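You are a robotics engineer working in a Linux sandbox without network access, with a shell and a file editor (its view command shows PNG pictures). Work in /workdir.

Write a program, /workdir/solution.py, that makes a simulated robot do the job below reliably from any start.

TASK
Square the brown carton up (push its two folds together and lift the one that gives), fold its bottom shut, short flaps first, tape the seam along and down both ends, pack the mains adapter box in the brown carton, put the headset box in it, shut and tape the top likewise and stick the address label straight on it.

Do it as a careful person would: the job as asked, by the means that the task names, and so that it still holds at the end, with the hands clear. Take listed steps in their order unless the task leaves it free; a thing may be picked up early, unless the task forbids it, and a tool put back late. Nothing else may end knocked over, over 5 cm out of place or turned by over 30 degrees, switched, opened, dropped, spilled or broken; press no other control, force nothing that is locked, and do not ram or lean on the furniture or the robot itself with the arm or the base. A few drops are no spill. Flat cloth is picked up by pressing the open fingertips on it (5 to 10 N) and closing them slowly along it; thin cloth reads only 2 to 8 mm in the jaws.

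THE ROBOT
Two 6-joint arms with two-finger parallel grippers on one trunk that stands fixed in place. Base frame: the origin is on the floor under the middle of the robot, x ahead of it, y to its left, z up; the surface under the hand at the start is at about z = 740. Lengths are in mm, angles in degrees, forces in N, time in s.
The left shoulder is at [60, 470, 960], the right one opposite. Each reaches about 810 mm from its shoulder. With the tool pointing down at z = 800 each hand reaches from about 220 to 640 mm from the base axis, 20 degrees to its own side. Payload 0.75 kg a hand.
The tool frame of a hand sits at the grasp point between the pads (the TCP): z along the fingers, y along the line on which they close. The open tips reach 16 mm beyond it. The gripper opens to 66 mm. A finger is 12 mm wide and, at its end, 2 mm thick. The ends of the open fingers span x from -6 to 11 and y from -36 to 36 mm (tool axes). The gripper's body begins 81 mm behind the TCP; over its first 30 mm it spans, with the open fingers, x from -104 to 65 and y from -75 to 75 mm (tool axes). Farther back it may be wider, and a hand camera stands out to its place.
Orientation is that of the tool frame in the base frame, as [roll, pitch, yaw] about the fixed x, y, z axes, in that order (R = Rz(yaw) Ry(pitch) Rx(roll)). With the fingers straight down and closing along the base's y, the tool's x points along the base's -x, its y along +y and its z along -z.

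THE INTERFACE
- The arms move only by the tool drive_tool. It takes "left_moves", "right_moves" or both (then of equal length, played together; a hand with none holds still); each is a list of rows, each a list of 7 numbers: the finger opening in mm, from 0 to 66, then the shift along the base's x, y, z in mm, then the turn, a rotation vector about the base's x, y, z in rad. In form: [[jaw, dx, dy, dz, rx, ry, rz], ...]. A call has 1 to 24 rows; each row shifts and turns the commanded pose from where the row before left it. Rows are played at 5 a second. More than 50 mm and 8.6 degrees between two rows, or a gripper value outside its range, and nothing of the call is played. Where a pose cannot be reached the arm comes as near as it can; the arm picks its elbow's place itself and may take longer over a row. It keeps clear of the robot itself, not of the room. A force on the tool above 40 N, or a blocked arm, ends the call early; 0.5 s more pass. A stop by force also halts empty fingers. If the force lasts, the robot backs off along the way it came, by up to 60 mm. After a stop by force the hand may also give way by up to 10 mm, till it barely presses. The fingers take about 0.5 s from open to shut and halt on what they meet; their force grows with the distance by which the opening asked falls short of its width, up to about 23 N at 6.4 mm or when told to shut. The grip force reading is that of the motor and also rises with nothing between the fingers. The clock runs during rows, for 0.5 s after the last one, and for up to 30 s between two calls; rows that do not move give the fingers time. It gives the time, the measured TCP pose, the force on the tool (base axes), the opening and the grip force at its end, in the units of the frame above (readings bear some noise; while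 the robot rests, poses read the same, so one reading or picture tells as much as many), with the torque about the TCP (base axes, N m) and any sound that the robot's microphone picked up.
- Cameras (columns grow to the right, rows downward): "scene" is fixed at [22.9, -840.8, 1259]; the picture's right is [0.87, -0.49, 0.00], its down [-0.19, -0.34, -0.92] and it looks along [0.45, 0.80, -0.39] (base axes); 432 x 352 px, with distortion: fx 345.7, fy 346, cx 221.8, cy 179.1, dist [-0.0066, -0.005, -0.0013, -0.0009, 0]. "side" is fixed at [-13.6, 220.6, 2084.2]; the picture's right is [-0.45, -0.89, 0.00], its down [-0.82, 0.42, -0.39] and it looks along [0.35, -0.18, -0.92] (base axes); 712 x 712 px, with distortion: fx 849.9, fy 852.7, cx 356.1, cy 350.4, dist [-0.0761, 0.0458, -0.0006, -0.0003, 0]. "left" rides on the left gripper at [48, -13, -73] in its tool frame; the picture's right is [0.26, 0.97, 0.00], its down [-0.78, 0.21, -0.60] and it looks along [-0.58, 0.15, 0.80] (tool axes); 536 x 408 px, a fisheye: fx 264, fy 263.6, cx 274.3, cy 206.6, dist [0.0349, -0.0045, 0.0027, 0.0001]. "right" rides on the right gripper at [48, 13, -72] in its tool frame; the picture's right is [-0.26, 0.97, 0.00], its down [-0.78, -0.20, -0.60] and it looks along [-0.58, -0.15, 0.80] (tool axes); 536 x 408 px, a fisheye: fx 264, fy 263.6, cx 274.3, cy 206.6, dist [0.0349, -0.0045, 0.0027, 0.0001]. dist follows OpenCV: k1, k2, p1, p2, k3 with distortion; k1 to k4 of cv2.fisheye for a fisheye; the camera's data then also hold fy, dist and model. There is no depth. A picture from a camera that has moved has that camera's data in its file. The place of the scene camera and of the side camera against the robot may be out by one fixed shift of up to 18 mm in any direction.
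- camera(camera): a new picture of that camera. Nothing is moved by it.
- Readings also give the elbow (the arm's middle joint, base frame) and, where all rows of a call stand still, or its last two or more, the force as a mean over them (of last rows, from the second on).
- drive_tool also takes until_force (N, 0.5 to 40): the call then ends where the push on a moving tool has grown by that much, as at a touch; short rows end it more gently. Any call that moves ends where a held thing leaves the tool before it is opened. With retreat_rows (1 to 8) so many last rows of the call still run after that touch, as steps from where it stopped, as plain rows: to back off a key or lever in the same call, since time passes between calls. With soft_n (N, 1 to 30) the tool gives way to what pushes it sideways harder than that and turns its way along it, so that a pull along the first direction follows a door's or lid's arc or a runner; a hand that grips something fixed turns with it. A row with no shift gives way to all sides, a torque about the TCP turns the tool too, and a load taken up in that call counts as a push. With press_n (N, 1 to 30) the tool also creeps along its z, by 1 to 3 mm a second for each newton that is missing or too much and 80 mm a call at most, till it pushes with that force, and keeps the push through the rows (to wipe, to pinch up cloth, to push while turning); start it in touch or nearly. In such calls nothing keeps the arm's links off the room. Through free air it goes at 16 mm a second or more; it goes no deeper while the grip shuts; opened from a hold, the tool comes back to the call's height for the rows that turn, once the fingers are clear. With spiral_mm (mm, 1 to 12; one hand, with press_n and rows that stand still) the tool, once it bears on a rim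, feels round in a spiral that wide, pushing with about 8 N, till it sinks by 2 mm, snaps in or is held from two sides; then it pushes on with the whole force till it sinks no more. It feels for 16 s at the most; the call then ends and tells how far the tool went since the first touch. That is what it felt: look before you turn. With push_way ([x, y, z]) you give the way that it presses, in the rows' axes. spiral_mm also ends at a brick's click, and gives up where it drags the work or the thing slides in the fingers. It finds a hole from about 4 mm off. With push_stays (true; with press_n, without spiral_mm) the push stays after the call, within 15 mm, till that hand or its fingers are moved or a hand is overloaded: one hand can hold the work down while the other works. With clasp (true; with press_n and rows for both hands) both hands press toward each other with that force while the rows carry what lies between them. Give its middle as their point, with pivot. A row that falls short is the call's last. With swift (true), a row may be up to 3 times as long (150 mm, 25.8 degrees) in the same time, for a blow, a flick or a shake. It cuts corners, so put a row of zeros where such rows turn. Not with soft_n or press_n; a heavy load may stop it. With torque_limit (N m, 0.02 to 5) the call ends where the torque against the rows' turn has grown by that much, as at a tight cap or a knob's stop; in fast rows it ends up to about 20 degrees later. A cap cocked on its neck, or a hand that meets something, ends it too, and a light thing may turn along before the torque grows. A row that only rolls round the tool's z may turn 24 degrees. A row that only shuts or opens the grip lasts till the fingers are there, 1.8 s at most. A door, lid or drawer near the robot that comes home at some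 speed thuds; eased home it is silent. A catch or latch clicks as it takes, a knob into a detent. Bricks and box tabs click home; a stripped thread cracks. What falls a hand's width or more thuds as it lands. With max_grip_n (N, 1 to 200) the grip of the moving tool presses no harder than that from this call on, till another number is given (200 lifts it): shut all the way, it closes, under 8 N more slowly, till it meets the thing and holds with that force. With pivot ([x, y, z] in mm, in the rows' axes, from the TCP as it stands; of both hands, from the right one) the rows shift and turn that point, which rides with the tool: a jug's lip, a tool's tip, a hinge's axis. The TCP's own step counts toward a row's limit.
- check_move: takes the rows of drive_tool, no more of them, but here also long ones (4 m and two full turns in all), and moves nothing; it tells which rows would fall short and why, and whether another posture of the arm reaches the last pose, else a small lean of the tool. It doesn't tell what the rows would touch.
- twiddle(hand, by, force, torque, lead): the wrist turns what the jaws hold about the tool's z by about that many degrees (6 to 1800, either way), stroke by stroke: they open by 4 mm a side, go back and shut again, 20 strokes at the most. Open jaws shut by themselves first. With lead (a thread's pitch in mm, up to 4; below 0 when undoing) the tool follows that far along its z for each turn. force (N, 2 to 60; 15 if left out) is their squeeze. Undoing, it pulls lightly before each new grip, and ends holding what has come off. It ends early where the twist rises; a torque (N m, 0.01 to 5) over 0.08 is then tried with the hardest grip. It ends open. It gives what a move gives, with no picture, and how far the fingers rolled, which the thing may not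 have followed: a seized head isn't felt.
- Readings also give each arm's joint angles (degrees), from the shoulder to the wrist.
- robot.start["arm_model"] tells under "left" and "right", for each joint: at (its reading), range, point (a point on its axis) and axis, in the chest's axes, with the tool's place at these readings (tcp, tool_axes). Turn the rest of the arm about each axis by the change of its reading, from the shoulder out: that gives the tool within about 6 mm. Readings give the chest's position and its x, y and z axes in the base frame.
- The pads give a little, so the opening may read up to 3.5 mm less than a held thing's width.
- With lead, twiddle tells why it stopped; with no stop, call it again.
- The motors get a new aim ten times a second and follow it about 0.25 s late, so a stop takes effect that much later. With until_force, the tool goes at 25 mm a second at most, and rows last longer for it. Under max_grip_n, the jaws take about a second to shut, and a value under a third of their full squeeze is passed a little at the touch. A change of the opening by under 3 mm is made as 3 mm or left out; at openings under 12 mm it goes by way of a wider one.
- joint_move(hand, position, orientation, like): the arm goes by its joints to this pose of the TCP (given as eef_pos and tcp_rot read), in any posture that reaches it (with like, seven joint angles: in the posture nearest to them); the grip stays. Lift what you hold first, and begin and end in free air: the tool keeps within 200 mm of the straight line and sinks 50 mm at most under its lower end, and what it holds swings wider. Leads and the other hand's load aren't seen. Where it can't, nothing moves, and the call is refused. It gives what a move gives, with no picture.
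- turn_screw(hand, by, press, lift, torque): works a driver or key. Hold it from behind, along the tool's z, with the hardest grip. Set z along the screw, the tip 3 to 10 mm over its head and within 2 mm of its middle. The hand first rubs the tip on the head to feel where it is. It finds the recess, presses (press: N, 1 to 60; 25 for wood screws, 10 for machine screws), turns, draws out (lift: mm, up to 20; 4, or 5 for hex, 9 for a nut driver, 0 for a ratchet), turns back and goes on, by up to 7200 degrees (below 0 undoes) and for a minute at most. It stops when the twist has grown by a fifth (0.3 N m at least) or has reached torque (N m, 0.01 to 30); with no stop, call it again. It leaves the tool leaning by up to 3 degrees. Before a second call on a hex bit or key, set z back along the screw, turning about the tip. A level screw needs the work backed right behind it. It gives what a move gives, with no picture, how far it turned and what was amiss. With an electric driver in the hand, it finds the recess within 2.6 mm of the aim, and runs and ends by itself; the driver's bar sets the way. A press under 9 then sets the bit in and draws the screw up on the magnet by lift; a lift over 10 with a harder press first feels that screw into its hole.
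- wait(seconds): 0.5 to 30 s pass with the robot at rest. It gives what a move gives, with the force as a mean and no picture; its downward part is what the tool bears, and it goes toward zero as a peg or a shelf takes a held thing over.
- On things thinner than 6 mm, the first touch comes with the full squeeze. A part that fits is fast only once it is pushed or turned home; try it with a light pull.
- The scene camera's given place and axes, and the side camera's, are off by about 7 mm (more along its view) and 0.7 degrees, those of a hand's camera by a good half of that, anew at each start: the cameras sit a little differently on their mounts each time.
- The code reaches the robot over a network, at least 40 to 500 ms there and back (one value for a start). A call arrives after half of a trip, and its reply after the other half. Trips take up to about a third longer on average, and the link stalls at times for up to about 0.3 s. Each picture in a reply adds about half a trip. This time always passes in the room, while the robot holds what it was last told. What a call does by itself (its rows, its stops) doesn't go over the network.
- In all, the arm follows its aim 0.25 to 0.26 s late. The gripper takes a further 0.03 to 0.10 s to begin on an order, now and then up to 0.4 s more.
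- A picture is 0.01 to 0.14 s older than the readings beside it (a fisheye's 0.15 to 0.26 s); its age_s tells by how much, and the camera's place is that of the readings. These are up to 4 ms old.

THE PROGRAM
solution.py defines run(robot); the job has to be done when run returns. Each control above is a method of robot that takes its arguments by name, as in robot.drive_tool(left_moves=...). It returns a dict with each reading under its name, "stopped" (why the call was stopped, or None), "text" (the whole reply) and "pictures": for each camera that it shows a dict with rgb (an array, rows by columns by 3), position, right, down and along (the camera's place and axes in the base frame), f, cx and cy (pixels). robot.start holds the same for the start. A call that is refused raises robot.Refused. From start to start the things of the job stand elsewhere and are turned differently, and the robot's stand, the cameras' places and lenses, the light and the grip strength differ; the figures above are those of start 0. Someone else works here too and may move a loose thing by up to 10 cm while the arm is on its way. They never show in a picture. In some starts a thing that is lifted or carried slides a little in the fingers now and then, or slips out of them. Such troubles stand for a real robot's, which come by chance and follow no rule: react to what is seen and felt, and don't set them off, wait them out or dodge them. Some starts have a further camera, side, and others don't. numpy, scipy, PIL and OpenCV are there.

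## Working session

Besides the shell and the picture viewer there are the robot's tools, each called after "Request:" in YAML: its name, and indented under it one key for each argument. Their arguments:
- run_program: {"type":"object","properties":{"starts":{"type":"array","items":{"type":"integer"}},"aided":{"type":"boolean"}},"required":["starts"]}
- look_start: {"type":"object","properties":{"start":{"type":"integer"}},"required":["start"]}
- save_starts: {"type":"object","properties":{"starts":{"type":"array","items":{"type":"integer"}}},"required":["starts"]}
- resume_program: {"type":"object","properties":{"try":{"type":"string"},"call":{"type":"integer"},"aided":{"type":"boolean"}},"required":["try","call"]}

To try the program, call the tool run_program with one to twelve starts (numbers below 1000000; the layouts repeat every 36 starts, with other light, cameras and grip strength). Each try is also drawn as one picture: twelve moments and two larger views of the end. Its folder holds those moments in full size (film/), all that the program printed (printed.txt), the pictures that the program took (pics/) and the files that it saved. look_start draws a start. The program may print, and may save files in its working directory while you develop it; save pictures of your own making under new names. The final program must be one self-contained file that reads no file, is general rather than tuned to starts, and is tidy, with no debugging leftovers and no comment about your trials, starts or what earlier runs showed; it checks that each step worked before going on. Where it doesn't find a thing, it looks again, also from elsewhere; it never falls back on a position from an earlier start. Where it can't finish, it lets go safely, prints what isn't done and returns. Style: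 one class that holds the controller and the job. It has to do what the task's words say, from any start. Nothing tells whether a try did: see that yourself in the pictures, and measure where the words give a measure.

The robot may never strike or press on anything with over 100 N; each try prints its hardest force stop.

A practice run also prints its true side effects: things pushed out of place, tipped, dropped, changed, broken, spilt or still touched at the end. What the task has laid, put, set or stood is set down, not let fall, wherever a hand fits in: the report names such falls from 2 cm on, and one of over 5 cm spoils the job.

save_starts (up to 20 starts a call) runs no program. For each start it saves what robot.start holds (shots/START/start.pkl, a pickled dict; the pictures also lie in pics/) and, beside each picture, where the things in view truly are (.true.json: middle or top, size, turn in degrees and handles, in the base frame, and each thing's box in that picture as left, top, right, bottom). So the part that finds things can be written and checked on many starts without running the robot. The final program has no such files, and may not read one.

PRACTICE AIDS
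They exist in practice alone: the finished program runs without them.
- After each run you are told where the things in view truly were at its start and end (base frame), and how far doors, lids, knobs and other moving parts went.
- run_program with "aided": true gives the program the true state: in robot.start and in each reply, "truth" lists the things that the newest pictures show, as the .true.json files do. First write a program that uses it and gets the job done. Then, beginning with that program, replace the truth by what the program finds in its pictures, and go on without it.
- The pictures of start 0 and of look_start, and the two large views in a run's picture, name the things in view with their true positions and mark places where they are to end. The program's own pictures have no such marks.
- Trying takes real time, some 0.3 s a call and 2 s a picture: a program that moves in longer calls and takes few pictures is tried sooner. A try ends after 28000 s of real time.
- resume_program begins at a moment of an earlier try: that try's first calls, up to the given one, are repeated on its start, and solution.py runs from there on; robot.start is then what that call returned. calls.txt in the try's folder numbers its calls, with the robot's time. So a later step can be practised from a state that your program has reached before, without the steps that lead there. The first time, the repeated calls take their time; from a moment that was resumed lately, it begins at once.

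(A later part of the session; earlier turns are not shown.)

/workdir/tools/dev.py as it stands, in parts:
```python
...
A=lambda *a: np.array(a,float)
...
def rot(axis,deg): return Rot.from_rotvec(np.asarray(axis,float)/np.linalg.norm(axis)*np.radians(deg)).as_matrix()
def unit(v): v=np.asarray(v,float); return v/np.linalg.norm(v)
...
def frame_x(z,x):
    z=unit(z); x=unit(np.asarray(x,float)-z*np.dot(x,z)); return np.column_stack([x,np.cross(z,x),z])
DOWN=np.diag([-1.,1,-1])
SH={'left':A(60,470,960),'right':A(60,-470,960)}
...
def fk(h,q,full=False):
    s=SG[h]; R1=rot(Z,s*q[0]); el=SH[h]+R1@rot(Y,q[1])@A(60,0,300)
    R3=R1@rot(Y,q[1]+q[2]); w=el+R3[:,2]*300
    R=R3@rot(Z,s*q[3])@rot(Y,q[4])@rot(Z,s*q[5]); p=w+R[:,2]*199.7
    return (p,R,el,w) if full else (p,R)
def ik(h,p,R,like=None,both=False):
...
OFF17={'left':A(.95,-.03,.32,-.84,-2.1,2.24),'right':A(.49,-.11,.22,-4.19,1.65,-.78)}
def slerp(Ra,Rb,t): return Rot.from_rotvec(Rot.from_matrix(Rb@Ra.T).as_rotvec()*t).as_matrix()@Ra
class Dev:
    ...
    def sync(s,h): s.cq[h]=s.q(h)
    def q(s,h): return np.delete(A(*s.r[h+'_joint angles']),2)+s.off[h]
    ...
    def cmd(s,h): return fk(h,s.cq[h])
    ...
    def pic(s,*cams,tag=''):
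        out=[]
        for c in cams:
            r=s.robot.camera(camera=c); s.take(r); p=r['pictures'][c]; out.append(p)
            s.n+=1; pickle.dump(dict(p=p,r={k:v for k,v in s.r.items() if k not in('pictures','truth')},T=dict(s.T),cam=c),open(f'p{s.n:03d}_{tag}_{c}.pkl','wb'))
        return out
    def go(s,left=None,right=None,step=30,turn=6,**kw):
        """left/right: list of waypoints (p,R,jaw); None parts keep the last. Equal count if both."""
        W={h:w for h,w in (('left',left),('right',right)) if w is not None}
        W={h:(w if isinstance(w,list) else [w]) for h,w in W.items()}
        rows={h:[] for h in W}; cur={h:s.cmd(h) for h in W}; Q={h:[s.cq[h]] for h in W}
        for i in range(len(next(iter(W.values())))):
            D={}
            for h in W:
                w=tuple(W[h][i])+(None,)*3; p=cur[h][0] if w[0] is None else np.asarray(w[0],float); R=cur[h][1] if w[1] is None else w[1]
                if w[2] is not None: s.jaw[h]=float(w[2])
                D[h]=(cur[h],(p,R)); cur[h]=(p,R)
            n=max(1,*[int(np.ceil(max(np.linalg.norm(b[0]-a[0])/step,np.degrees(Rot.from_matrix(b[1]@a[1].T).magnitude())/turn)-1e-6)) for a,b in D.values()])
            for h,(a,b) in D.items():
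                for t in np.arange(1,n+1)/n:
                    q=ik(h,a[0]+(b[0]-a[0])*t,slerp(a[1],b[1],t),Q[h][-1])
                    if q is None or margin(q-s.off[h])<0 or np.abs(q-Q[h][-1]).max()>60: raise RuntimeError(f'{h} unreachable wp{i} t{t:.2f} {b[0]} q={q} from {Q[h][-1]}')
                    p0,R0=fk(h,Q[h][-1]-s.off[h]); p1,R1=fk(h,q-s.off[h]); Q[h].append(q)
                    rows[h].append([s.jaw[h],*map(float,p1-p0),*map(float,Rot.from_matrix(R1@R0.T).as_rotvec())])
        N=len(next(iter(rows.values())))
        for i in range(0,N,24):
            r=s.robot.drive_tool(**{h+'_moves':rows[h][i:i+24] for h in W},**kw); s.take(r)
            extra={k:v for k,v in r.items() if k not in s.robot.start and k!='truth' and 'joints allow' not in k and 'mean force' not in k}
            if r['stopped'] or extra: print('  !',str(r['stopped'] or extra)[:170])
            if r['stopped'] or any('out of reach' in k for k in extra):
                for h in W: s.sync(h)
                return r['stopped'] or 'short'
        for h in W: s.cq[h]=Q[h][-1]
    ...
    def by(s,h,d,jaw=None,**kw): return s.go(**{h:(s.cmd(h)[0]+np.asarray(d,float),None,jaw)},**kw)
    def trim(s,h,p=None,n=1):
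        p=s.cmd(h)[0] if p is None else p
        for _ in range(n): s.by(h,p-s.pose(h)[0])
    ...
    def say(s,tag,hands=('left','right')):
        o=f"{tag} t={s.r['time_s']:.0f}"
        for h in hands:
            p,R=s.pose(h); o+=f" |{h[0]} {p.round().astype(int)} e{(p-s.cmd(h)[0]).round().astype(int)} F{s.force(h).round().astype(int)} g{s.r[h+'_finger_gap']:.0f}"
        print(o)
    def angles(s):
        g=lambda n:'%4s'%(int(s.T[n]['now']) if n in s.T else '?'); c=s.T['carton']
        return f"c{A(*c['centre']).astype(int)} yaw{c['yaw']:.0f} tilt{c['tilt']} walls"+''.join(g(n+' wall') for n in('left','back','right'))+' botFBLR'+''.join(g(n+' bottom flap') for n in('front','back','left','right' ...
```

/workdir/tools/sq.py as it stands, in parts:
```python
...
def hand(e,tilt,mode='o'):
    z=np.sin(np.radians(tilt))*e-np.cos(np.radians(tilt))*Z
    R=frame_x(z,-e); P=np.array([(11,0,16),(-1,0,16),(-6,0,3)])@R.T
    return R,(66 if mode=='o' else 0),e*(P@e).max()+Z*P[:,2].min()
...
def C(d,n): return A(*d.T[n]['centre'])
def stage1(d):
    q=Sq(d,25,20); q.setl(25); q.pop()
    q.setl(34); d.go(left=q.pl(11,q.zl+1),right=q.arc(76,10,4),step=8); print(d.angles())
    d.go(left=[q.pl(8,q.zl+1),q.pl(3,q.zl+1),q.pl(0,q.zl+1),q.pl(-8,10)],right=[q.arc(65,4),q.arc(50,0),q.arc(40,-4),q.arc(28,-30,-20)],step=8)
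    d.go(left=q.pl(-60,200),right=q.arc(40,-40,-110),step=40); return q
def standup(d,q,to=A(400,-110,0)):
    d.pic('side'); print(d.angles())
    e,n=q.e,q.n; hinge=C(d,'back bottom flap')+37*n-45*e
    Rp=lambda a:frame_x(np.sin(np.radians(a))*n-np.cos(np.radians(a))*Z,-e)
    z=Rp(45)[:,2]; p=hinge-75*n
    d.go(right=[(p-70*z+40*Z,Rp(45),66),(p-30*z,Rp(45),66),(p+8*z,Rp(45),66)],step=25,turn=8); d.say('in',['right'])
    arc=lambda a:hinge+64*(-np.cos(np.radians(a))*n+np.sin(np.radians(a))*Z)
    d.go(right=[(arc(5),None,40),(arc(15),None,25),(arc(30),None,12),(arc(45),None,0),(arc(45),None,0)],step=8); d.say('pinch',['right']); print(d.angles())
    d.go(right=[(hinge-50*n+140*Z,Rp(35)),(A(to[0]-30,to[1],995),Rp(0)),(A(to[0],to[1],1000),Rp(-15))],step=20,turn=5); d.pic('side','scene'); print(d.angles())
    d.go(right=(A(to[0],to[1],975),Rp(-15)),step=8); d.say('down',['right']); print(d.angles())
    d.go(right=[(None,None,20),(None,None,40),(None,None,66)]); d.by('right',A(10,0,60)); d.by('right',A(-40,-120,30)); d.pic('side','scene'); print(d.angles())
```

```bash
cd /workdir; sed -i 's/np.cos(np.radians(a))\*Z,-e)$/np.cos(np.radians(a))*Z,e)/' tools/sq.py; grep -n "Rp=" tools/sq.py; grep -n "R=frame_x(z,-e)" tools/sq.py; tail -2 runs/021_start17/calls.txt
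```

```text
43:    Rp=lambda a:frame_x(np.sin(np.radians(a))*n-np.cos(np.radians(a))*Z,e)
5:    R=frame_x(z,-e); P=np.array([(11,0,16),(-1,0,16),(-6,0,3)])@R.T
11 24.8 s drive_tool
12 25.1 s camera
```

Request:
run_program:
  starts: [17]
  aided: true

```text
start 17: the program crashed; ended at 44 s after 23 calls; force stops 0; side effects: none; picture: runs/022_start17/film.png
truly, at the start (base frame, mm): brown carton middle [366.0, 0.0, 742.0], turned -90.0 degrees; mains adapter box middle [370.0, 208.0, 758.0], turned -178.0 degrees; brown carton inside top [321.0, 0.0, 818.0], turned -90.0 degrees; headset box middle [370.0, 327.0, 756.0], turned 116.0 degrees; address label middle [481.0, 255.0, 815.0], turned -90.0 degrees; brown carton front bottom flap middle [277.0, 0.0, 742.0], turned to 0.0 degrees (shut 90.0, open 0.0); brown carton left bottom flap middle [281.0, 35.0, 748.0], turned to 0.0 degrees (shut 90.0, open 0.0); brown carton left wall middle [366.0, 35.0, 748.0], turned to 2.0 degrees (shut 90.0, open 0.0); brown carton back bottom flap middle [277.0, -150.0, 751.0], turned to 0.0 degrees (shut 90.0, open 0.0); brown carton back wall middle [366.0, -150.0, 751.0], turned to 178.0 degrees (shut 90.0, open 0.0); brown carton left top flap middle [451.0, 35.0, 748.0], turned to 0.0 degrees (shut 90.0, open 0.0); brown carton front top flap middle [455.0, 0.0, 742.0], turned to 0.0 degrees (shut 90.0, open 0.0); brown carton back top flap middle [455.0, -150.0, 751.0], turned to 0.0 degrees (shut 90.0, open 0.0); label feeder middle [507.0, 255.0, 777.0], turned -90.0 degrees; blue tape gun middle [400.0, -411.0, 769.0], turned 10.0 degrees
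truly, at the end (base frame, mm): brown carton middle [363.0, 0.0, 742.0], turned -90.0 degrees; mains adapter box middle [363.0, 217.0, 758.0], turned -178.0 degrees; brown carton inside top [319.0, 1.0, 818.0], turned -90.0 degrees; headset box middle [370.0, 327.0, 756.0], turned 116.0 degrees; address label middle [481.0, 255.0, 815.0], turned -90.0 degrees; brown carton left wall middle [364.0, 45.0, 781.0], turned to 27.9 degrees (shut 90.0, open 0.0); brown carton left bottom flap middle [279.0, 45.0, 781.0], turned to 0.0 degrees (shut 90.0, open 0.0); brown carton left top flap middle [448.0, 45.0, 781.0], turned to 0.0 degrees (shut 90.0, open 0.0); label feeder middle [507.0, 255.0, 777.0], turned -90.0 degrees; brown carton back wall middle [363.0, -132.0, 816.0], turned to 152.1 degrees (shut 90.0, open 0.0); brown carton back top flap middle [452.0, -132.0, 816.0], turned to 0.0 degrees (shut 90.0, open 0.0); brown carton back bottom flap middle [274.0, -132.0, 816.0], turned to 0.0 degrees (shut 90.0, open 0.0); brown carton right wall middle [363.0, -177.0, 777.0], turned to 27.9 degrees (shut 90.0, open 0.0); brown carton right top flap middle [448.0, -177.0, 777.0], turned to -0.0 degrees (shut 90.0, open 0.0); brown carton front bottom flap middle [275.0, 1.0, 742.0], turned to 0.8 degrees (shut 90.0, open 0.0); brown carton front top flap middle [452.0, 0.0, 742.0], turned to 0.0 degrees (shut 90.0, open 0.0)
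truly, parts that move: brown carton front bottom flap turns from 90 (shut) to 0 (open) degrees: 0 at the start, 0 to 0.8 on the way, 0.8 at the end; brown carton left bottom flap turns from 90 (shut) to 0 (open) degrees: 0 at the start, 0 to 0 on the way, 0 at the end; brown carton left wall turns from 90 (shut) to 0 (open) degrees: 2 at the start, 2 to 81.8 on the way, 27.9 at the end; brown carton back bottom flap turns from 90 (shut) to 0 (open) degrees: 0 at the start, 0 to 0 on the way, 0 at the end; brown carton back wall turns from 90 (shut) to 0 (open) degrees: 178 at the start, 98.2 to 178 on the way, 152.1 at the end; brown carton left top flap turns from 90 (shut) to 0 (open) degrees: 0 at the start, 0 to 0 on the way, 0 at the end; brown carton front top flap turns from 90 (shut) to 0 (open) degrees: 0 at the start, 0 to 0 on the way, 0 at the end; brown carton back top flap turns from 90 (shut) to 0 (open) degrees: 0 at the start, 0 to 0 on the way, 0 at the end
c[366  -2 744] yaw-91 tilt1 walls  81  98   ? botFBLR   0   0   0   ? top   0   0   0   ?
c[363   0 742] yaw-90 tilt0 walls  27 152   ? botFBLR   0   0   0   ? top   0   0   0   0
  ! {'right hand out of reach, approached as far as the arm can': "row 13 (row 13: the arm would meet the robot's body; short by 8.0 mm and 0.0 degrees)"}
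in t=29 |r [202 -88 877] e[0 0 0] F[0 2 3] g66
  ! {'right hand out of reach, approached as far as the arm can': "row 1 (row 1: the arm would meet the robot's body; short by 6.0 mm and 0.0 degrees)"}
pinch t=30 |r [202 -88 874] e[0 0 0] F[0 1 2] g40
c[363   0 742] yaw-90 tilt0 walls  27 152   ? botFBLR   0   0   0   ? top   0   0   0   0
c[363   0 742] yaw-90 tilt0 walls  27 152   ? botFBLR   0   0   0   0 top   0   0   0   0
down t=37 |r [ 402 -109  961] e[  2   1 -14] F[11 11  2] g0
c[363   0 742] yaw-90 tilt0 walls  27 152   ? botFBLR   0   0   0   0 top   0   0   0   0
c[363   0 742] yaw-90 tilt0 walls  27 152   ? botFBLR   0   0   0   0 top   0   0   0   0
carton [363.0, 0.0, 742.0]
mains adapter box [363.0, 217.0, 758.0]
Traceback (most recent call last):
  File "solution.py", line 6, in run
    for k,v in d.T.items(): print(k,v['centre'])
                                    ~^^^^^^^^^^
KeyError: 'centre'
```

```bash
cd /workdir; cat > solution.py <<'E'
import sys,re; sys.path.insert(0,'/workdir/tools')
from sq import *
def run(robot):
    d=Dev(robot)
    d.go(right=(A(380,-250,1050),DOWN,66),left=(A(300,400,1100),DOWN,66)); d.sync('right')
    p0,R0=d.cmd('right')
    def probe(p,R,dv,n=20):
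        rv=Rot.from_matrix(R@R0.T).as_rotvec()
        rows=[[66,*map(float,p-p0),*map(float,rv)]]+[[66,*map(float,dv),0,0,0]]*n
        t=robot.check_move(right_moves=rows)['text']; m=re.search(r'row (\d+)[^\n]*?(body|itself|reach|limit|range)[^\n]*?short by ([\d.]+)',t)
        if not m: return '   -   '
        k=int(m[1]); q=p+dv*(k-1)-unit(dv)*float(m[3]); return '%4d%s%s'%(q[np.argmax(abs(dv))],m[2][0],'!' if k==1 else ' ')
    print(robot.check_move(right_moves=[[66,-300,0,-250,0,0,0]])['text'][:500])
    Ry=lambda a,s=-1:frame_x(A(np.sin(np.radians(a)),0,-np.cos(np.radians(a))),s*Y)
    for name,R in (('down',DOWN),('y0',Ry(0)),('y30',Ry(30)),('y45',Ry(45)),('x45',rot(Y,-45)@DOWN)):
        print(name,'min x for z=760..1120')
        for y in (0,-150,-450):
            print(y,*[probe(A(420,y,z),R,A(-20,0,0)) for z in (760,800,840,880,920,1000,1120)])
    print('min z',[probe(A(x,y,1000),DOWN,A(0,0,-15)) for x,y in((100,-100),(140,-150),(60,-200),(180,-200))])
E
```

```text
(no output)
```

Request:
run_program:
  starts: [17,0]

```text
start 17: the program ran to its end; ended at 42 s after 111 calls; force stops 0; side effects: none; picture: runs/023_start17/film.png
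truly, at the start (base frame, mm): brown carton middle [366.0, 0.0, 742.0], turned -90.0 degrees; mains adapter box middle [370.0, 208.0, 758.0], turned -178.0 degrees; brown carton inside top [321.0, 0.0, 818.0], turned -90.0 degrees; headset box middle [370.0, 327.0, 756.0], turned 116.0 degrees; address label middle [481.0, 255.0, 815.0], turned -90.0 degrees; brown carton front bottom flap middle [277.0, 0.0, 742.0], turned to 0.0 degrees (shut 90.0, open 0.0); brown carton left bottom flap middle [281.0, 35.0, 748.0], turned to 0.0 degrees (shut 90.0, open 0.0); brown carton left wall middle [366.0, 35.0, 748.0], turned to 2.0 degrees (shut 90.0, open 0.0); brown carton back bottom flap middle [277.0, -150.0, 751.0], turned to 0.0 degrees (shut 90.0, open 0.0); brown carton back wall middle [366.0, -150.0, 751.0], turned to 178.0 degrees (shut 90.0, open 0.0); brown carton left top flap middle [451.0, 35.0, 748.0], turned to 0.0 degrees (shut 90.0, open 0.0); brown carton front top flap middle [455.0, 0.0, 742.0], turned to 0.0 degrees (shut 90.0, open 0.0); brown carton back top flap middle [455.0, -150.0, 751.0], turned to 0.0 degrees (shut 90.0, open 0.0); label feeder middle [507.0, 255.0, 777.0], turned -90.0 degrees; blue tape gun middle [400.0, -411.0, 769.0], turned 10.0 degrees
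truly, at the end (base frame, mm): brown carton middle [366.0, 0.0, 742.0], turned -90.0 degrees; mains adapter box middle [370.0, 208.0, 758.0], turned -178.0 degrees; brown carton inside top [321.0, 0.0, 818.0], turned -90.0 degrees; headset box middle [370.0, 327.0, 756.0], turned 116.0 degrees; address label middle [481.0, 255.0, 815.0], turned -90.0 degrees; brown carton back wall middle [366.0, -150.0, 751.0], turned to 178.0 degrees (shut 90.0, open 0.0); blue tape gun middle [400.0, -411.0, 769.0], turned 10.0 degrees; brown carton back top flap middle [455.0, -150.0, 751.0], turned to 0.0 degrees (shut 90.0, open 0.0); brown carton back bottom flap middle [277.0, -150.0, 751.0], turned to 0.0 degrees (shut 90.0, open 0.0); brown carton front top flap middle [455.0, 0.0, 742.0], turned to 0.0 degrees (shut 90.0, open 0.0); label feeder middle [507.0, 255.0, 777.0], turned -90.0 degrees; brown carton front bottom flap middle [277.0, 0.0, 742.0], turned to 0.0 degrees (shut 90.0, open 0.0); brown carton left wall middle [366.0, 35.0, 748.0], turned to 2.0 degrees (shut 90.0, open 0.0); brown carton left top flap middle [451.0, 35.0, 748.0], turned to 0.0 degrees (shut 90.0, open 0.0); brown carton left bottom flap middle [281.0, 35.0, 748.0], turned to 0.0 degrees (shut 90.0, open 0.0)
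truly, parts that move: brown carton front bottom flap turns from 90 (shut) to 0 (open) degrees: 0 at the start, 0 to 0 on the way, 0 at the end; brown carton left bottom flap turns from 90 (shut) to 0 (open) degrees: 0 at the start, 0 to 0 on the way, 0 at the end; brown carton left wall turns from 90 (shut) to 0 (open) degrees: 2 at the start, 2 to 2 on the way, 2 at the end; brown carton back bottom flap turns from 90 (shut) to 0 (open) degrees: 0 at the start, 0 to 0 on the way, 0 at the end; brown carton back wall turns from 90 (shut) to 0 (open) degrees: 178 at the start, 178 to 178 on the way, 178 at the end; brown carton left top flap turns from 90 (shut) to 0 (open) degrees: 0 at the start, 0 to 0 on the way, 0 at the end; brown carton front top flap turns from 90 (shut) to 0 (open) degrees: 0 at the start, 0 to 0 on the way, 0 at the end; brown carton back top flap turns from 90 (shut) to 0 (open) degrees: 0 at the start, 0 to 0 on the way, 0 at the end
right hand would fall short: row 1 (row 1: the arm would meet the robot's body; short by 65.0 mm and 0.0 degrees; no clear posture reaches the last pose from here)
down min x for z=760..1120
0  208b   195b   186b     -       -       -       -   
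-150  208b   195b   186b     -       -       -       -   
-450  238b   226b   190b   179b   153b    85b     -   
y0 min x for z=760..1120
0  238b   230b   145b     -       -       -       -   
-150  238b   230b   145b     -       -       -       -   
-450  244b   236b   219b   204b   171b    99b     -   
y30 min x for z=760..1120
0  291b   259b   219b     -       -       -       -   
-150  291b   259b   219b     -       -       -       -   
-450    -     283b   268b   233b   195b     -       -   
y45 min x for z=760..1120
0  301b   301b   237b     -       -       -       -   
-150  301b   301b   237b     -       -       -       -   
-450  309b   301b   290b     -     235b     -       -   
x45 min x for z=760..1120
0  284b   284b   174b     -       -       -       -   
-150  284b   284b   174b     -       -       -       -   
-450    -       -       -       -     219b     -       -   
min z [' 842b ', ' 842b ', ' 842b ', ' 841b ']

start 0: the program ran to its end; ended at 21 s after 111 calls; force stops 0; side effects: none; picture: runs/023_start0/film.png
truly, at the start (base frame, mm): brown carton middle [471.0, -62.0, 742.0], turned -88.0 degrees; mains adapter box middle [308.0, 115.0, 758.0], turned 91.0 degrees; brown carton inside top [427.0, -63.0, 818.0], turned -88.0 degrees; headset box middle [404.0, 240.0, 756.0], turned 153.0 degrees; address label middle [583.0, 140.0, 815.0], turned -76.0 degrees; brown carton front bottom flap middle [383.0, -65.0, 742.0], turned to 0.0 degrees (shut 90.0, open 0.0); brown carton left bottom flap middle [385.0, -30.0, 748.0], turned to 0.0 degrees (shut 90.0, open 0.0); brown carton back bottom flap middle [389.0, -215.0, 751.0], turned to 0.0 degrees (shut 90.0, open 0.0); brown carton right bottom flap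 middle [394.0, -250.0, 744.0], turned to -0.0 degrees (shut 90.0, open 0.0); brown carton left wall middle [470.0, -27.0, 748.0], turned to 2.0 degrees (shut 90.0, open 0.0); brown carton back wall middle [478.0, -211.0, 751.0], turned to 178.0 degrees (shut 90.0, open 0.0); brown carton right wall middle [479.0, -247.0, 744.0], turned to 2.0 degrees (shut 90.0, open 0.0); brown carton left top flap middle [555.0, -23.0, 748.0], turned to 0.0 degrees (shut 90.0, open 0.0); brown carton front top flap middle [560.0, -58.0, 742.0], turned to 0.0 degrees (shut 90.0, open 0.0); label feeder middle [608.0, 146.0, 777.0], turned -76.0 degrees; brown carton back top flap middle [566.0, -208.0, 751.0], turned to 0.0 degrees (shut 90.0, open 0.0)
truly, at the end (base frame, mm): brown carton middle [471.0, -62.0, 742.0], turned -88.0 degrees; mains adapter box middle [308.0, 115.0, 758.0], turned 91.0 degrees; brown carton inside top [427.0, -63.0, 818.0], turned -88.0 degrees; headset box middle [404.0, 240.0, 756.0], turned 153.0 degrees; address label middle [583.0, 140.0, 815.0], turned -76.0 degrees; brown carton back bottom flap middle [389.0, -215.0, 751.0], turned to 0.0 degrees (shut 90.0, open 0.0); brown carton right bottom flap middle [394.0, -250.0, 744.0], turned to -0.0 degrees (shut 90.0, open 0.0); brown carton back wall middle [478.0, -211.0, 751.0], turned to 178.0 degrees (shut 90.0, open 0.0); brown carton right wall middle [479.0, -247.0, 744.0], turned to 2.0 degrees (shut 90.0, open 0.0); brown carton back top flap middle [566.0, -208.0, 751.0], turned to 0.0 degrees (shut 90.0, open 0.0); brown carton right top flap middle [564.0, -243.0, 744.0], turned to -0.0 degrees (shut 90.0, open 0.0); brown carton front bottom flap middle [383.0, -65.0, 742.0],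 turned to 0.0 degrees (shut 90.0, open 0.0); brown carton left bottom flap middle [385.0, -30.0, 748.0], turned to 0.0 degrees (shut 90.0, open 0.0); brown carton left wall middle [470.0, -27.0, 748.0], turned to 2.0 degrees (shut 90.0, open 0.0); brown carton front top flap middle [560.0, -58.0, 742.0], turned to 0.0 degrees (shut 90.0, open 0.0); brown carton left top flap middle [555.0, -23.0, 748.0], turned to 0.0 degrees (shut 90.0, open 0.0)
truly, parts that move: brown carton front bottom flap turns from 90 (shut) to 0 (open) degrees: 0 at the start, 0 to 0 on the way, 0 at the end; brown carton left bottom flap turns from 90 (shut) to 0 (open) degrees: 0 at the start, 0 to 0 on the way, 0 at the end; brown carton back bottom flap turns from 90 (shut) to 0 (open) degrees: 0 at the start, 0 to 0 on the way, 0 at the end; brown carton right bottom flap turns from 90 (shut) to 0 (open) degrees: -0 at the start, -0 to -0 on the way, -0 at the end; brown carton left wall turns from 90 (shut) to 0 (open) degrees: 2 at the start, 2 to 2 on the way, 2 at the end; brown carton back wall turns from 90 (shut) to 0 (open) degrees: 178 at the start, 178 to 178 on the way, 178 at the end; brown carton right wall turns from 90 (shut) to 0 (open) degrees: 2 at the start, 2 to 2 on the way, 2 at the end; brown carton left top flap turns from 90 (shut) to 0 (open) degrees: 0 at the start, 0 to 0 on the way, 0 at the end
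right hand would fall short: row 1 (row 1: the arm would meet the robot's body; short by 73.0 mm and 0.0 degrees; no clear posture reaches the last pose from here)
down min x for z=760..1120
0  208b   197b   188b     -       -       -       -   
-150  208b   195b   187b     -       -       -       -   
-450  237b   226b   190b   180b   156b    87b     -   
y0 min x for z=760..1120
0  240b   233b   216b     -       -       -       -   
-150  240b   233b   216b     -       -       -       -   
-450  245b   241b   222b   205b   176b   101b     -   
y30 min x for z=760..1120
0  292b   263b   225b     -       -       -       -   
-150  292b   263b   225b     -       -       -       -   
-450    -       -     270b   240b   199b     -       -   
y45 min x for z=760..1120
0  301b   301b   247b     -       -       -       -   
-150  301b   301b   247b     -       -       -       -   
-450  310b   301b   291b     -     239b     -       -   
x45 min x for z=760..1120
0  285b   285b   179b     -       -       -       -   
-150  302b   285b   178b     -       -       -       -   
-450    -       -       -       -     218b     -       -   
min z [' 844b ', ' 845b ', ' 844b ', ' 844b ']
```

```bash
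cd /workdir
cat >> tools/sq.py <<'E'
def standup(d,q,to=A(400,-60,0),yawin=20,side=1):
    d.pic('side'); print(d.angles())
    e,n=q.e,q.n; th=np.radians(d.T['left wall']['now']); c=C(d,'carton'); L=c-110*e
    F=c+e*(107+146*np.cos(th)+3)+Z*(146*np.sin(th)+3)
    # carton frame K: columns (toward L, toward bottom, normal)
    def K(g): a=-np.cos(np.radians(g))*e-np.sin(np.radians(g))*Z; return np.column_stack([a,-n,np.cross(a,-n)])
    G=frame_x(A(np.cos(np.radians(yawin)),-np.sin(np.radians(yawin)),0),side*Y); g0=A(14,15,0)
    P=lambda F,K_,back=0:(F+K_@(g0-back*G[:,2]),K_@G)
    d.go(right=[(P(F,K(30),70)[0]+60*Z,K(30)@G,66),P(F,K(30),50),P(F,K(30))],step=25,turn=8); d.say('in',['right']); print(d.q('right'))
    Fl=lambda g:L+370*(np.cos(np.radians(g))*e+np.sin(np.radians(g))*Z)
    d.go(right=[P(F+10*Z,K(28))+(30,),P(Fl(17)-8*e,K(24))+(0,),P(Fl(20),K(20)),P(Fl(20),K(20))],step=10); d.say('pinch',['right']); print(d.angles())
    a=Y; K1=np.column_stack([a,Z,np.cross(a,Z)]); F1=to-185*a+865*Z
    d.go(right=[P(Fl(20)+80*Z,K(5)),P(F1+110*Z,slerp(K(5),K1,.5)),P(F1+60*Z,K1)],step=20,turn=6); d.pic('side','scene'); print(d.angles(),d.q('right'))
    d.go(right=P(F1-3*Z,K1),step=8); d.say('down',['right']); print(d.angles())
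    d.go(right=[(None,None,15),(None,None,25),(None,None,40),(None,None,66)]); d.go(right=[P(F1,K1,60),P(F1+100*Z,K1,80)]); d.pic('side','scene'); print(d.angles())
E
sed -i "s/print(k,v\['centre'\])/print(k,v.get('centre'))/" solution.py
cat > solution.py <<'E'
import sys; sys.path.insert(0,'/workdir/tools')
from sq import *
def run(robot):
    d=Dev(robot,OFF17)
    q=stage1(d); standup(d,q)
E
cat > /tmp/t.py <<'E'
import sys; sys.path.insert(0,'/workdir/tools')
from sq import *
e,n=-Y,X
def K(g): a=-np.cos(np.radians(g))*e-np.sin(np.radians(g))*Z; return np.column_stack([a,-n,np.cross(a,-n)])
K1=np.column_stack([Y,Z,np.cross(Y,Z)])
for side in (1,-1):
  G=frame_x(A(np.cos(.35),-np.sin(.35),0),side*Y)
  print(side,ik('right',A(366,-240,830),hand(-e,20)[0]))
  for p,k in ((A(366,-230,815),K(30)),(A(366,-230,950),K(5)),(A(400,-230,975),slerp(K(5),K1,.5)),(A(400,-230,880),K1)): print(ik('right',p,k@G,both=True))
E
python3 /tmp/t.py
```

```text
1 [ 27.9  15.4 120.6  29.3  38.1 -84.5]
[array([ 18.1,  26.4, 141.5, 125. ,  54.5, -90. ]), array([ 18.1,  26.4, 141.5, -55. , -54.5,  90. ])]
[array([ 12.6,  12.2, 143.9, 118.7,  73. , -70.8]), array([ 12.6,  12.2, 143.9, -61.3, -73. , 109.2])]
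[array([ 10.3,   6.8, 130.2,  95.9,  61.8,  -2.3]), array([ 10.3,   6.8, 130.2, -84.1, -61.8, 177.7])]
[array([  8.8,  26. , 122.1,  86.3,  68.5,  34.1]), array([   8.8,   26. ,  122.1,  -93.7,  -68.5, -145.9])]
-1 [ 27.9  15.4 120.6  29.3  38.1 -84.5]
[array([ 18.1,  26.4, 141.5, 125. ,  54.5,  90. ]), array([ 18.1,  26.4, 141.5, -55. , -54.5, -90. ])]
[array([ 12.6,  12.2, 143.9, 118.7,  73. , 109.2]), array([ 12.6,  12.2, 143.9, -61.3, -73. , -70.8])]
[array([ 10.3,   6.8, 130.2,  95.9,  61.8, 177.7]), array([ 10.3,   6.8, 130.2, -84.1, -61.8,  -2.3])]
[array([   8.8,   26. ,  122.1,   86.3,   68.5, -145.9]), array([  8.8,  26. , 122.1, -93.7, -68.5,  34.1])]
```

Request:
run_program:
  starts: [17]
  aided: true

```text
start 17: the program ran to its end; ended at 47 s after 22 calls; force stops 0; side effects: none; picture: runs/024_start17/film.png
truly, at the start (base frame, mm): brown carton middle [366.0, 0.0, 742.0], turned -90.0 degrees; mains adapter box middle [370.0, 208.0, 758.0], turned -178.0 degrees; brown carton inside top [321.0, 0.0, 818.0], turned -90.0 degrees; headset box middle [370.0, 327.0, 756.0], turned 116.0 degrees; address label middle [481.0, 255.0, 815.0], turned -90.0 degrees; brown carton front bottom flap middle [277.0, 0.0, 742.0], turned to 0.0 degrees (shut 90.0, open 0.0); brown carton left bottom flap middle [281.0, 35.0, 748.0], turned to 0.0 degrees (shut 90.0, open 0.0); brown carton left wall middle [366.0, 35.0, 748.0], turned to 2.0 degrees (shut 90.0, open 0.0); brown carton back bottom flap middle [277.0, -150.0, 751.0], turned to 0.0 degrees (shut 90.0, open 0.0); brown carton back wall middle [366.0, -150.0, 751.0], turned to 178.0 degrees (shut 90.0, open 0.0); brown carton left top flap middle [451.0, 35.0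, 748.0], turned to 0.0 degrees (shut 90.0, open 0.0); brown carton front top flap middle [455.0, 0.0, 742.0], turned to 0.0 degrees (shut 90.0, open 0.0); brown carton back top flap middle [455.0, -150.0, 751.0], turned to 0.0 degrees (shut 90.0, open 0.0); label feeder middle [507.0, 255.0, 777.0], turned -90.0 degrees; blue tape gun middle [400.0, -411.0, 769.0], turned 10.0 degrees
truly, at the end (base frame, mm): brown carton middle [375.0, 17.0, 866.0], turned -93.0 degrees; mains adapter box middle [367.0, 221.0, 758.0], turned -178.0 degrees; brown carton inside top [451.0, 13.0, 911.0], turned -93.0 degrees; headset box middle [370.0, 327.0, 756.0], turned 116.0 degrees; address label middle [481.0, 255.0, 815.0], turned -90.0 degrees; brown carton left bottom flap middle [402.0, 54.0, 951.0], turned to -0.1 degrees (shut 90.0, open 0.0); brown carton right bottom flap middle [388.0, -166.0, 951.0], turned to 0.1 degrees (shut 90.0, open 0.0); brown carton left wall middle [402.0, 54.0, 866.0], turned to 16.9 degrees (shut 90.0, open 0.0); brown carton front bottom flap middle [375.0, 17.0, 955.0], turned to 0.5 degrees (shut 90.0, open 0.0); brown carton back bottom flap middle [415.0, -129.0, 955.0], turned to 0.0 degrees (shut 90.0, open 0.0); brown carton right wall middle [388.0, -166.0, 866.0], turned to 16.9 degrees (shut 90.0, open 0.0); brown carton back wall middle [415.0, -129.0, 866.0], turned to 163.1 degrees (shut 90.0, open 0.0); brown carton left top flap middle [402.0, 54.0, 782.0], turned to 0.0 degrees (shut 90.0, open 0.0); label feeder middle [507.0, 255.0, 777.0], turned -90.0 degrees; brown carton front top flap middle [375.0, 17.0, 778.0], turned to 0.1 degrees (shut 90.0, open 0.0); brown carton right top flap middle [388.0, -166.0, 782.0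], turned to 0.1 degrees (shut 90.0, open 0.0)
truly, parts that move: brown carton front bottom flap turns from 90 (shut) to 0 (open) degrees: 0 at the start, 0 to 0.6 on the way, 0.5 at the end; brown carton left bottom flap turns from 90 (shut) to 0 (open) degrees: 0 at the start, -0.1 to 0 on the way, -0.1 at the end; brown carton left wall turns from 90 (shut) to 0 (open) degrees: 2 at the start, 2 to 83 on the way, 16.9 at the end; brown carton back bottom flap turns from 90 (shut) to 0 (open) degrees: 0 at the start, 0 to 0 on the way, 0 at the end; brown carton back wall turns from 90 (shut) to 0 (open) degrees: 178 at the start, 97 to 178 on the way, 163.1 at the end; brown carton left top flap turns from 90 (shut) to 0 (open) degrees: 0 at the start, 0 to 0 on the way, 0 at the end; brown carton front top flap turns from 90 (shut) to 0 (open) degrees: 0 at the start, 0 to 0.1 on the way, 0.1 at the end; brown carton back top flap turns from 90 (shut) to 0 (open) degrees: 0 at the start, 0 to 0.1 on the way, 0.1 at the end
c[363  -7 745] yaw-91 tilt0 walls  83  97   ? botFBLR   0   0   0   ? top   0   0   0   ?
c[361  -2 742] yaw-90 tilt0 walls  28 151   ? botFBLR   0   0   0   ? top   0   0   0   0
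in t=30 |r [ 343 -230  817] e[-3 -2  8] F[-4 -3  4] g66
[ 19.9  25.4 146.1 129.2  57.  -93.2]
pinch t=33 |r [ 344 -226  865] e[-2  1  2] F[ 3  2 -8] g7
c[360   8 780] yaw-90 tilt19 walls   2 178   ? botFBLR   0   0   0   ? top   0   0   0   0
c[396  19 920] yaw-91 tilt91 walls   2 178   2 botFBLR   0   0   0   0 top   0   0   0   0 [  9.2  14.4 122.3  81.5  67.7  47.2]
down t=41 |r [ 400 -229  887] e[ 0  2 10] F[0 1 2] g7
c[400  21 869] yaw-91 tilt91 walls   2 178   2 botFBLR   0   0   0   0 top   0   0   0   0
c[375  17 866] yaw-93 tilt90 walls  16 163  16 botFBLR   0   0   0   0 top   0   0   0   0
```

View /workdir/runs/024_start17/film.png

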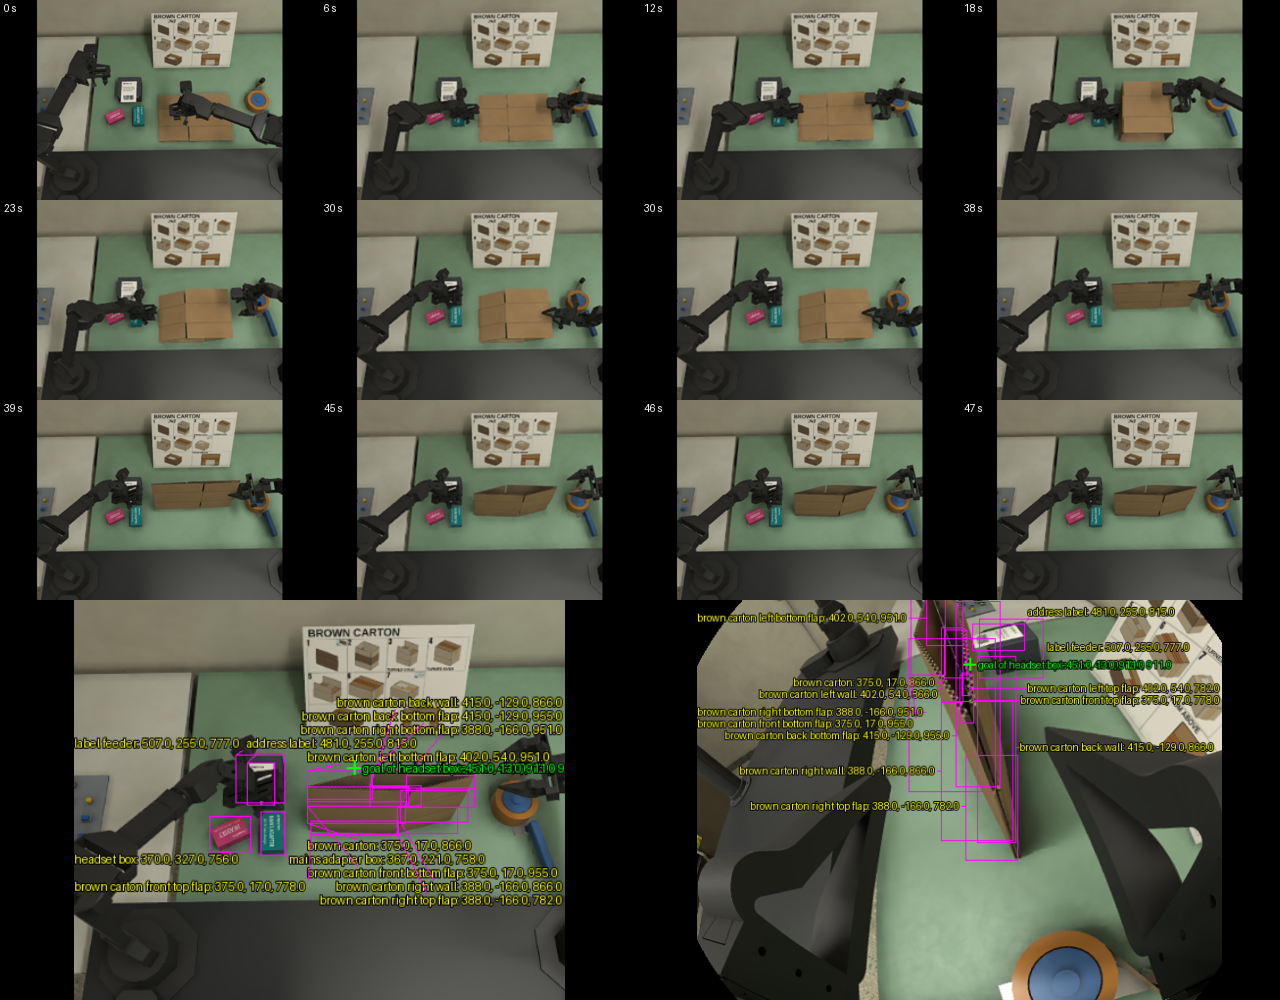

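```bash
cd /workdir; tail -1 runs/024_start17/calls.txt
cat >> tools/sq.py <<'E'
class Sleeve:
    def __init__(s,d):
        s.d=d; f,b=C(d,'carton'),C(d,'back wall'); s.c=(f+b)/2; s.c[2]=0; s.th=d.T['left wall']['now']
        s.az=np.degrees(np.arctan2(*(b-f)[1::-1]))-s.th
    def pinch(s,h,th,az,c=None,up=0,jaw=None,tilt=30,off=35):
        c=s.c if c is None else c; sg=1 if h=='left' else -1; e=rot(Z,az)@X; dl=rot(Z,az+th)@X
        z=sg*dl*np.sin(np.radians(tilt))-Z*np.cos(np.radians(tilt))
        return (c-sg*108*e+sg*off*dl+Z*975-z*up,frame_x(z,-sg*dl*s.fs[h]),jaw)
    fs={'left':1,'right':1}
    def both(s,W,**kw): return s.d.go(**{h:[s.pinch(h,*w[:2],**w[2]) for w in W] for h in SH},**kw)
E
cat > solution.py <<'E'
import sys; sys.path.insert(0,'/workdir/tools')
from sq import *
def run(robot):
    d=Dev(robot,OFF17); d.pic('side','scene'); s=Sleeve(d); print(s.c,s.th,s.az)
    for h in SH: print([ik(h,*s.pinch(h,t,a)[:2]) for t,a in((s.th,s.az),(90,-90))])
    d.by('right',A(0,0,70))
    s.both([(s.th,s.az,dict(up=70,jaw=44)),(s.th,s.az,dict(up=40))],turn=8); d.trim('left'); d.trim('right'); d.say('above')
    s.both([(s.th,s.az,{})],step=10); d.say('in'); s.both([(s.th,s.az,dict(jaw=0))]*3); d.say('pinch'); print(d.angles())
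    s.both([(t,s.az+(-90-s.az)*(t-s.th)/(90-s.th),{}) for t in (30,45,60,75,90)],turn=5); d.say('90'); print(d.angles()); d.pic('side','scene')
    for t in (55,70,78):
        s.both([(t,-90,{}),(92,-90,{})],turn=5); print(d.angles())
    s.both([(75,-90,{}),(75,-90,dict(jaw=66)),(75,-90,dict(up=60))],turn=5); d.pic('side','scene'); print(d.angles())
E
```

```text
22 46.2 s camera
```

Request:
resume_program:
  try: "024_start17"
  call: 22
  aided: true

```text
start 17: the program crashed; ended at 49 s after 3 calls; force stops 0; side effects: none; picture: runs/025_start17/film.png
truly, at the start (base frame, mm): brown carton middle [366.0, 0.0, 742.0], turned -90.0 degrees; mains adapter box middle [370.0, 208.0, 758.0], turned -178.0 degrees; brown carton inside top [321.0, 0.0, 818.0], turned -90.0 degrees; headset box middle [370.0, 327.0, 756.0], turned 116.0 degrees; address label middle [481.0, 255.0, 815.0], turned -90.0 degrees; brown carton front bottom flap middle [277.0, 0.0, 742.0], turned to 0.0 degrees (shut 90.0, open 0.0); brown carton left bottom flap middle [281.0, 35.0, 748.0], turned to 0.0 degrees (shut 90.0, open 0.0); brown carton left wall middle [366.0, 35.0, 748.0], turned to 2.0 degrees (shut 90.0, open 0.0); brown carton back bottom flap middle [277.0, -150.0, 751.0], turned to 0.0 degrees (shut 90.0, open 0.0); brown carton back wall middle [366.0, -150.0, 751.0], turned to 178.0 degrees (shut 90.0, open 0.0); brown carton left top flap middle [451.0, 35.0, 748.0], turned to 0.0 degrees (shut 90.0, open 0.0); brown carton front top flap middle [455.0, 0.0, 742.0], turned to 0.0 degrees (shut 90.0, open 0.0); brown carton back top flap middle [455.0, -150.0, 751.0], turned to 0.0 degrees (shut 90.0, open 0.0); label feeder middle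 [507.0, 255.0, 777.0], turned -90.0 degrees; blue tape gun middle [400.0, -411.0, 769.0], turned 10.0 degrees
truly, at the end (base frame, mm): brown carton middle [375.0, 17.0, 866.0], turned -93.0 degrees; mains adapter box middle [367.0, 221.0, 758.0], turned -178.0 degrees; brown carton inside top [451.0, 13.0, 911.0], turned -93.0 degrees; headset box middle [370.0, 327.0, 756.0], turned 116.0 degrees; address label middle [481.0, 255.0, 815.0], turned -90.0 degrees; brown carton left bottom flap middle [402.0, 54.0, 951.0], turned to -0.1 degrees (shut 90.0, open 0.0); brown carton left wall middle [402.0, 54.0, 866.0], turned to 16.9 degrees (shut 90.0, open 0.0); brown carton front bottom flap middle [375.0, 17.0, 955.0], turned to 0.5 degrees (shut 90.0, open 0.0); brown carton right bottom flap middle [388.0, -166.0, 951.0], turned to 0.1 degrees (shut 90.0, open 0.0); brown carton back bottom flap middle [415.0, -129.0, 955.0], turned to 0.0 degrees (shut 90.0, open 0.0); brown carton left top flap middle [402.0, 54.0, 782.0], turned to 0.0 degrees (shut 90.0, open 0.0); label feeder middle [507.0, 255.0, 777.0], turned -90.0 degrees; brown carton front top flap middle [375.0, 17.0, 778.0], turned to 0.1 degrees (shut 90.0, open 0.0); brown carton right wall middle [388.0, -166.0, 866.0], turned to 16.9 degrees (shut 90.0, open 0.0); brown carton back wall middle [415.0, -129.0, 866.0], turned to 163.1 degrees (shut 90.0, open 0.0); brown carton right top flap middle [388.0, -166.0, 782.0], turned to 0.1 degrees (shut 90.0, open 0.0)
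truly, parts that move: brown carton front bottom flap turns from 90 (shut) to 0 (open) degrees: 0 at the start, 0 to 0.6 on the way, 0.5 at the end; brown carton left bottom flap turns from 90 (shut) to 0 (open) degrees: 0 at the start, -0.1 to 0 on the way, -0.1 at the end; brown carton left wall turns from 90 (shut) to 0 (open) degrees: 2 at the start, 2 to 83 on the way, 16.9 at the end; brown carton back bottom flap turns from 90 (shut) to 0 (open) degrees: 0 at the start, 0 to 0 on the way, 0 at the end; brown carton back wall turns from 90 (shut) to 0 (open) degrees: 178 at the start, 97 to 178 on the way, 163.1 at the end; brown carton left top flap turns from 90 (shut) to 0 (open) degrees: 0 at the start, 0 to 0 on the way, 0 at the end; brown carton front top flap turns from 90 (shut) to 0 (open) degrees: 0 at the start, 0 to 0.1 on the way, 0.1 at the end; brown carton back top flap turns from 90 (shut) to 0 (open) degrees: 0 at the start, 0 to 0.1 on the way, 0.1 at the end
[395. -56.   0.] 16.9 -91.57848992513522
[array([ 47.9,  25.7,  75.1,  16.4,  53. , -33.6]), array([ 57.1,  29.7,  68.5, -27.2,  66.9,  64.7])]
[array([ 34.9,  15.5,  91. ,  31. ,  66. , -81.4]), array([  37.4,   31. ,   66.3,   18.5,  106.5, -141.1])]
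Traceback (most recent call last):
  File "solution.py", line 7, in run
    s.both([(s.th,s.az,dict(up=70,jaw=44)),(s.th,s.az,dict(up=40))],turn=8); d.trim('left'); d.trim('right'); d.say('above')
    ~~~~~~^^^^^^^^^^^^^^^^^^^^^^^^^^^^^^^^^^^^^^^^^^^^^^^^^^^^^^^^^^^^^^^^^
  File "/workdir/tools/sq.py", line 75, in both
    def both(s,W,**kw): return s.d.go(**{h:[s.pinch(h,*w[:2],**w[2]) for w in W] for h in SH},**kw)
                               ~~~~~~^^^^^^^^^^^^^^^^^^^^^^^^^^^^^^^^^^^^^^^^^^^^^^^^^^^^^^^^^^^^^^
  File "/workdir/tools/dev.py", line 100, in go
    if q is None or margin(q-s.off[h])<0 or np.abs(q-Q[h][-1]).max()>60: raise RuntimeError(f'{h} unreachable wp{i} t{t:.2f} {b[0]} q={q} from {Q[h][-1]}')
                                                                         ^^^^^^^^^^^^^^^^^^^^^^^^^^^^^^^^^^^^^^^^^^^^^^^^^^^^^^^^^^^^^^^^^^^^^^^^^^^^^^^^^^
RuntimeError: right unreachable wp0 t0.50 [ 392.  -164.  1035.6] q=[ 19.   -9.  113.   45.9  52.7 178.9] from [ 16.9  -9.6 114.7  50.3  53.1 167. ]
```

```bash
cd /workdir; python3 - <<'E'
s=open('/workdir/tools/dev.py').read()
s=s.replace("        N=len(next(iter(rows.values())))\n","        return s.play(rows,Q,**kw)\n    def jgo(s,left=None,right=None,rate=6,like={},**kw):\n        W={h:w for h,w in (('left',left),('right',right)) if w is not None}; T={}\n        for h,w in W.items():\n            T[h]=ik(h,w[0],w[1],like.get(h,s.cq[h]))\n            if len(w)>2 and w[2] is not None: s.jaw[h]=float(w[2])\n        for n in range(1,200):\n            Q={h:[s.cq[h]+(T[h]-s.cq[h])*t for t in np.arange(n+1)/n] for h in W}; rows={}\n            for h in W:\n                P=[fk(h,q-s.off[h]) for q in Q[h]]; rows[h]=[[s.jaw[h],*map(float,b[0]-a[0]),*map(float,Rot.from_matrix(b[1]@a[1].T).as_rotvec())] for a,b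 in zip(P,P[1:])]\n            M=np.array(sum(rows.values(),[]))\n            if np.linalg.norm(M[:,1:4],axis=1).max()<40 and np.linalg.norm(M[:,4:],axis=1).max()<.14 and max(np.abs(T[h]-s.cq[h]).max() for h in W)/n<9: break\n        return s.play(rows,Q,**kw)\n    def play(s,rows,Q,**kw):\n        W=rows; N=len(next(iter(rows.values())))\n")
open('/workdir/tools/dev.py','w').write(s)
s=open('/workdir/solution.py').read()
s=s.replace("    s.both([(s.th,s.az,dict(up=70,jaw=44)),(s.th,s.az,dict(up=40))],turn=8);","    d.jgo(**{h:s.pinch(h,s.th,s.az,up=80,jaw=44) for h in SH}); s.both([(s.th,s.az,dict(up=40))],turn=8);")
s=s.replace("    for h in SH: print([ik(h,*s.pinch(h,t,a)[:2]) for t,a in((s.th,s.az),(90,-90))])\n","")
open('/workdir/solution.py','w').write(s)
E
```

```text
(no output)
```

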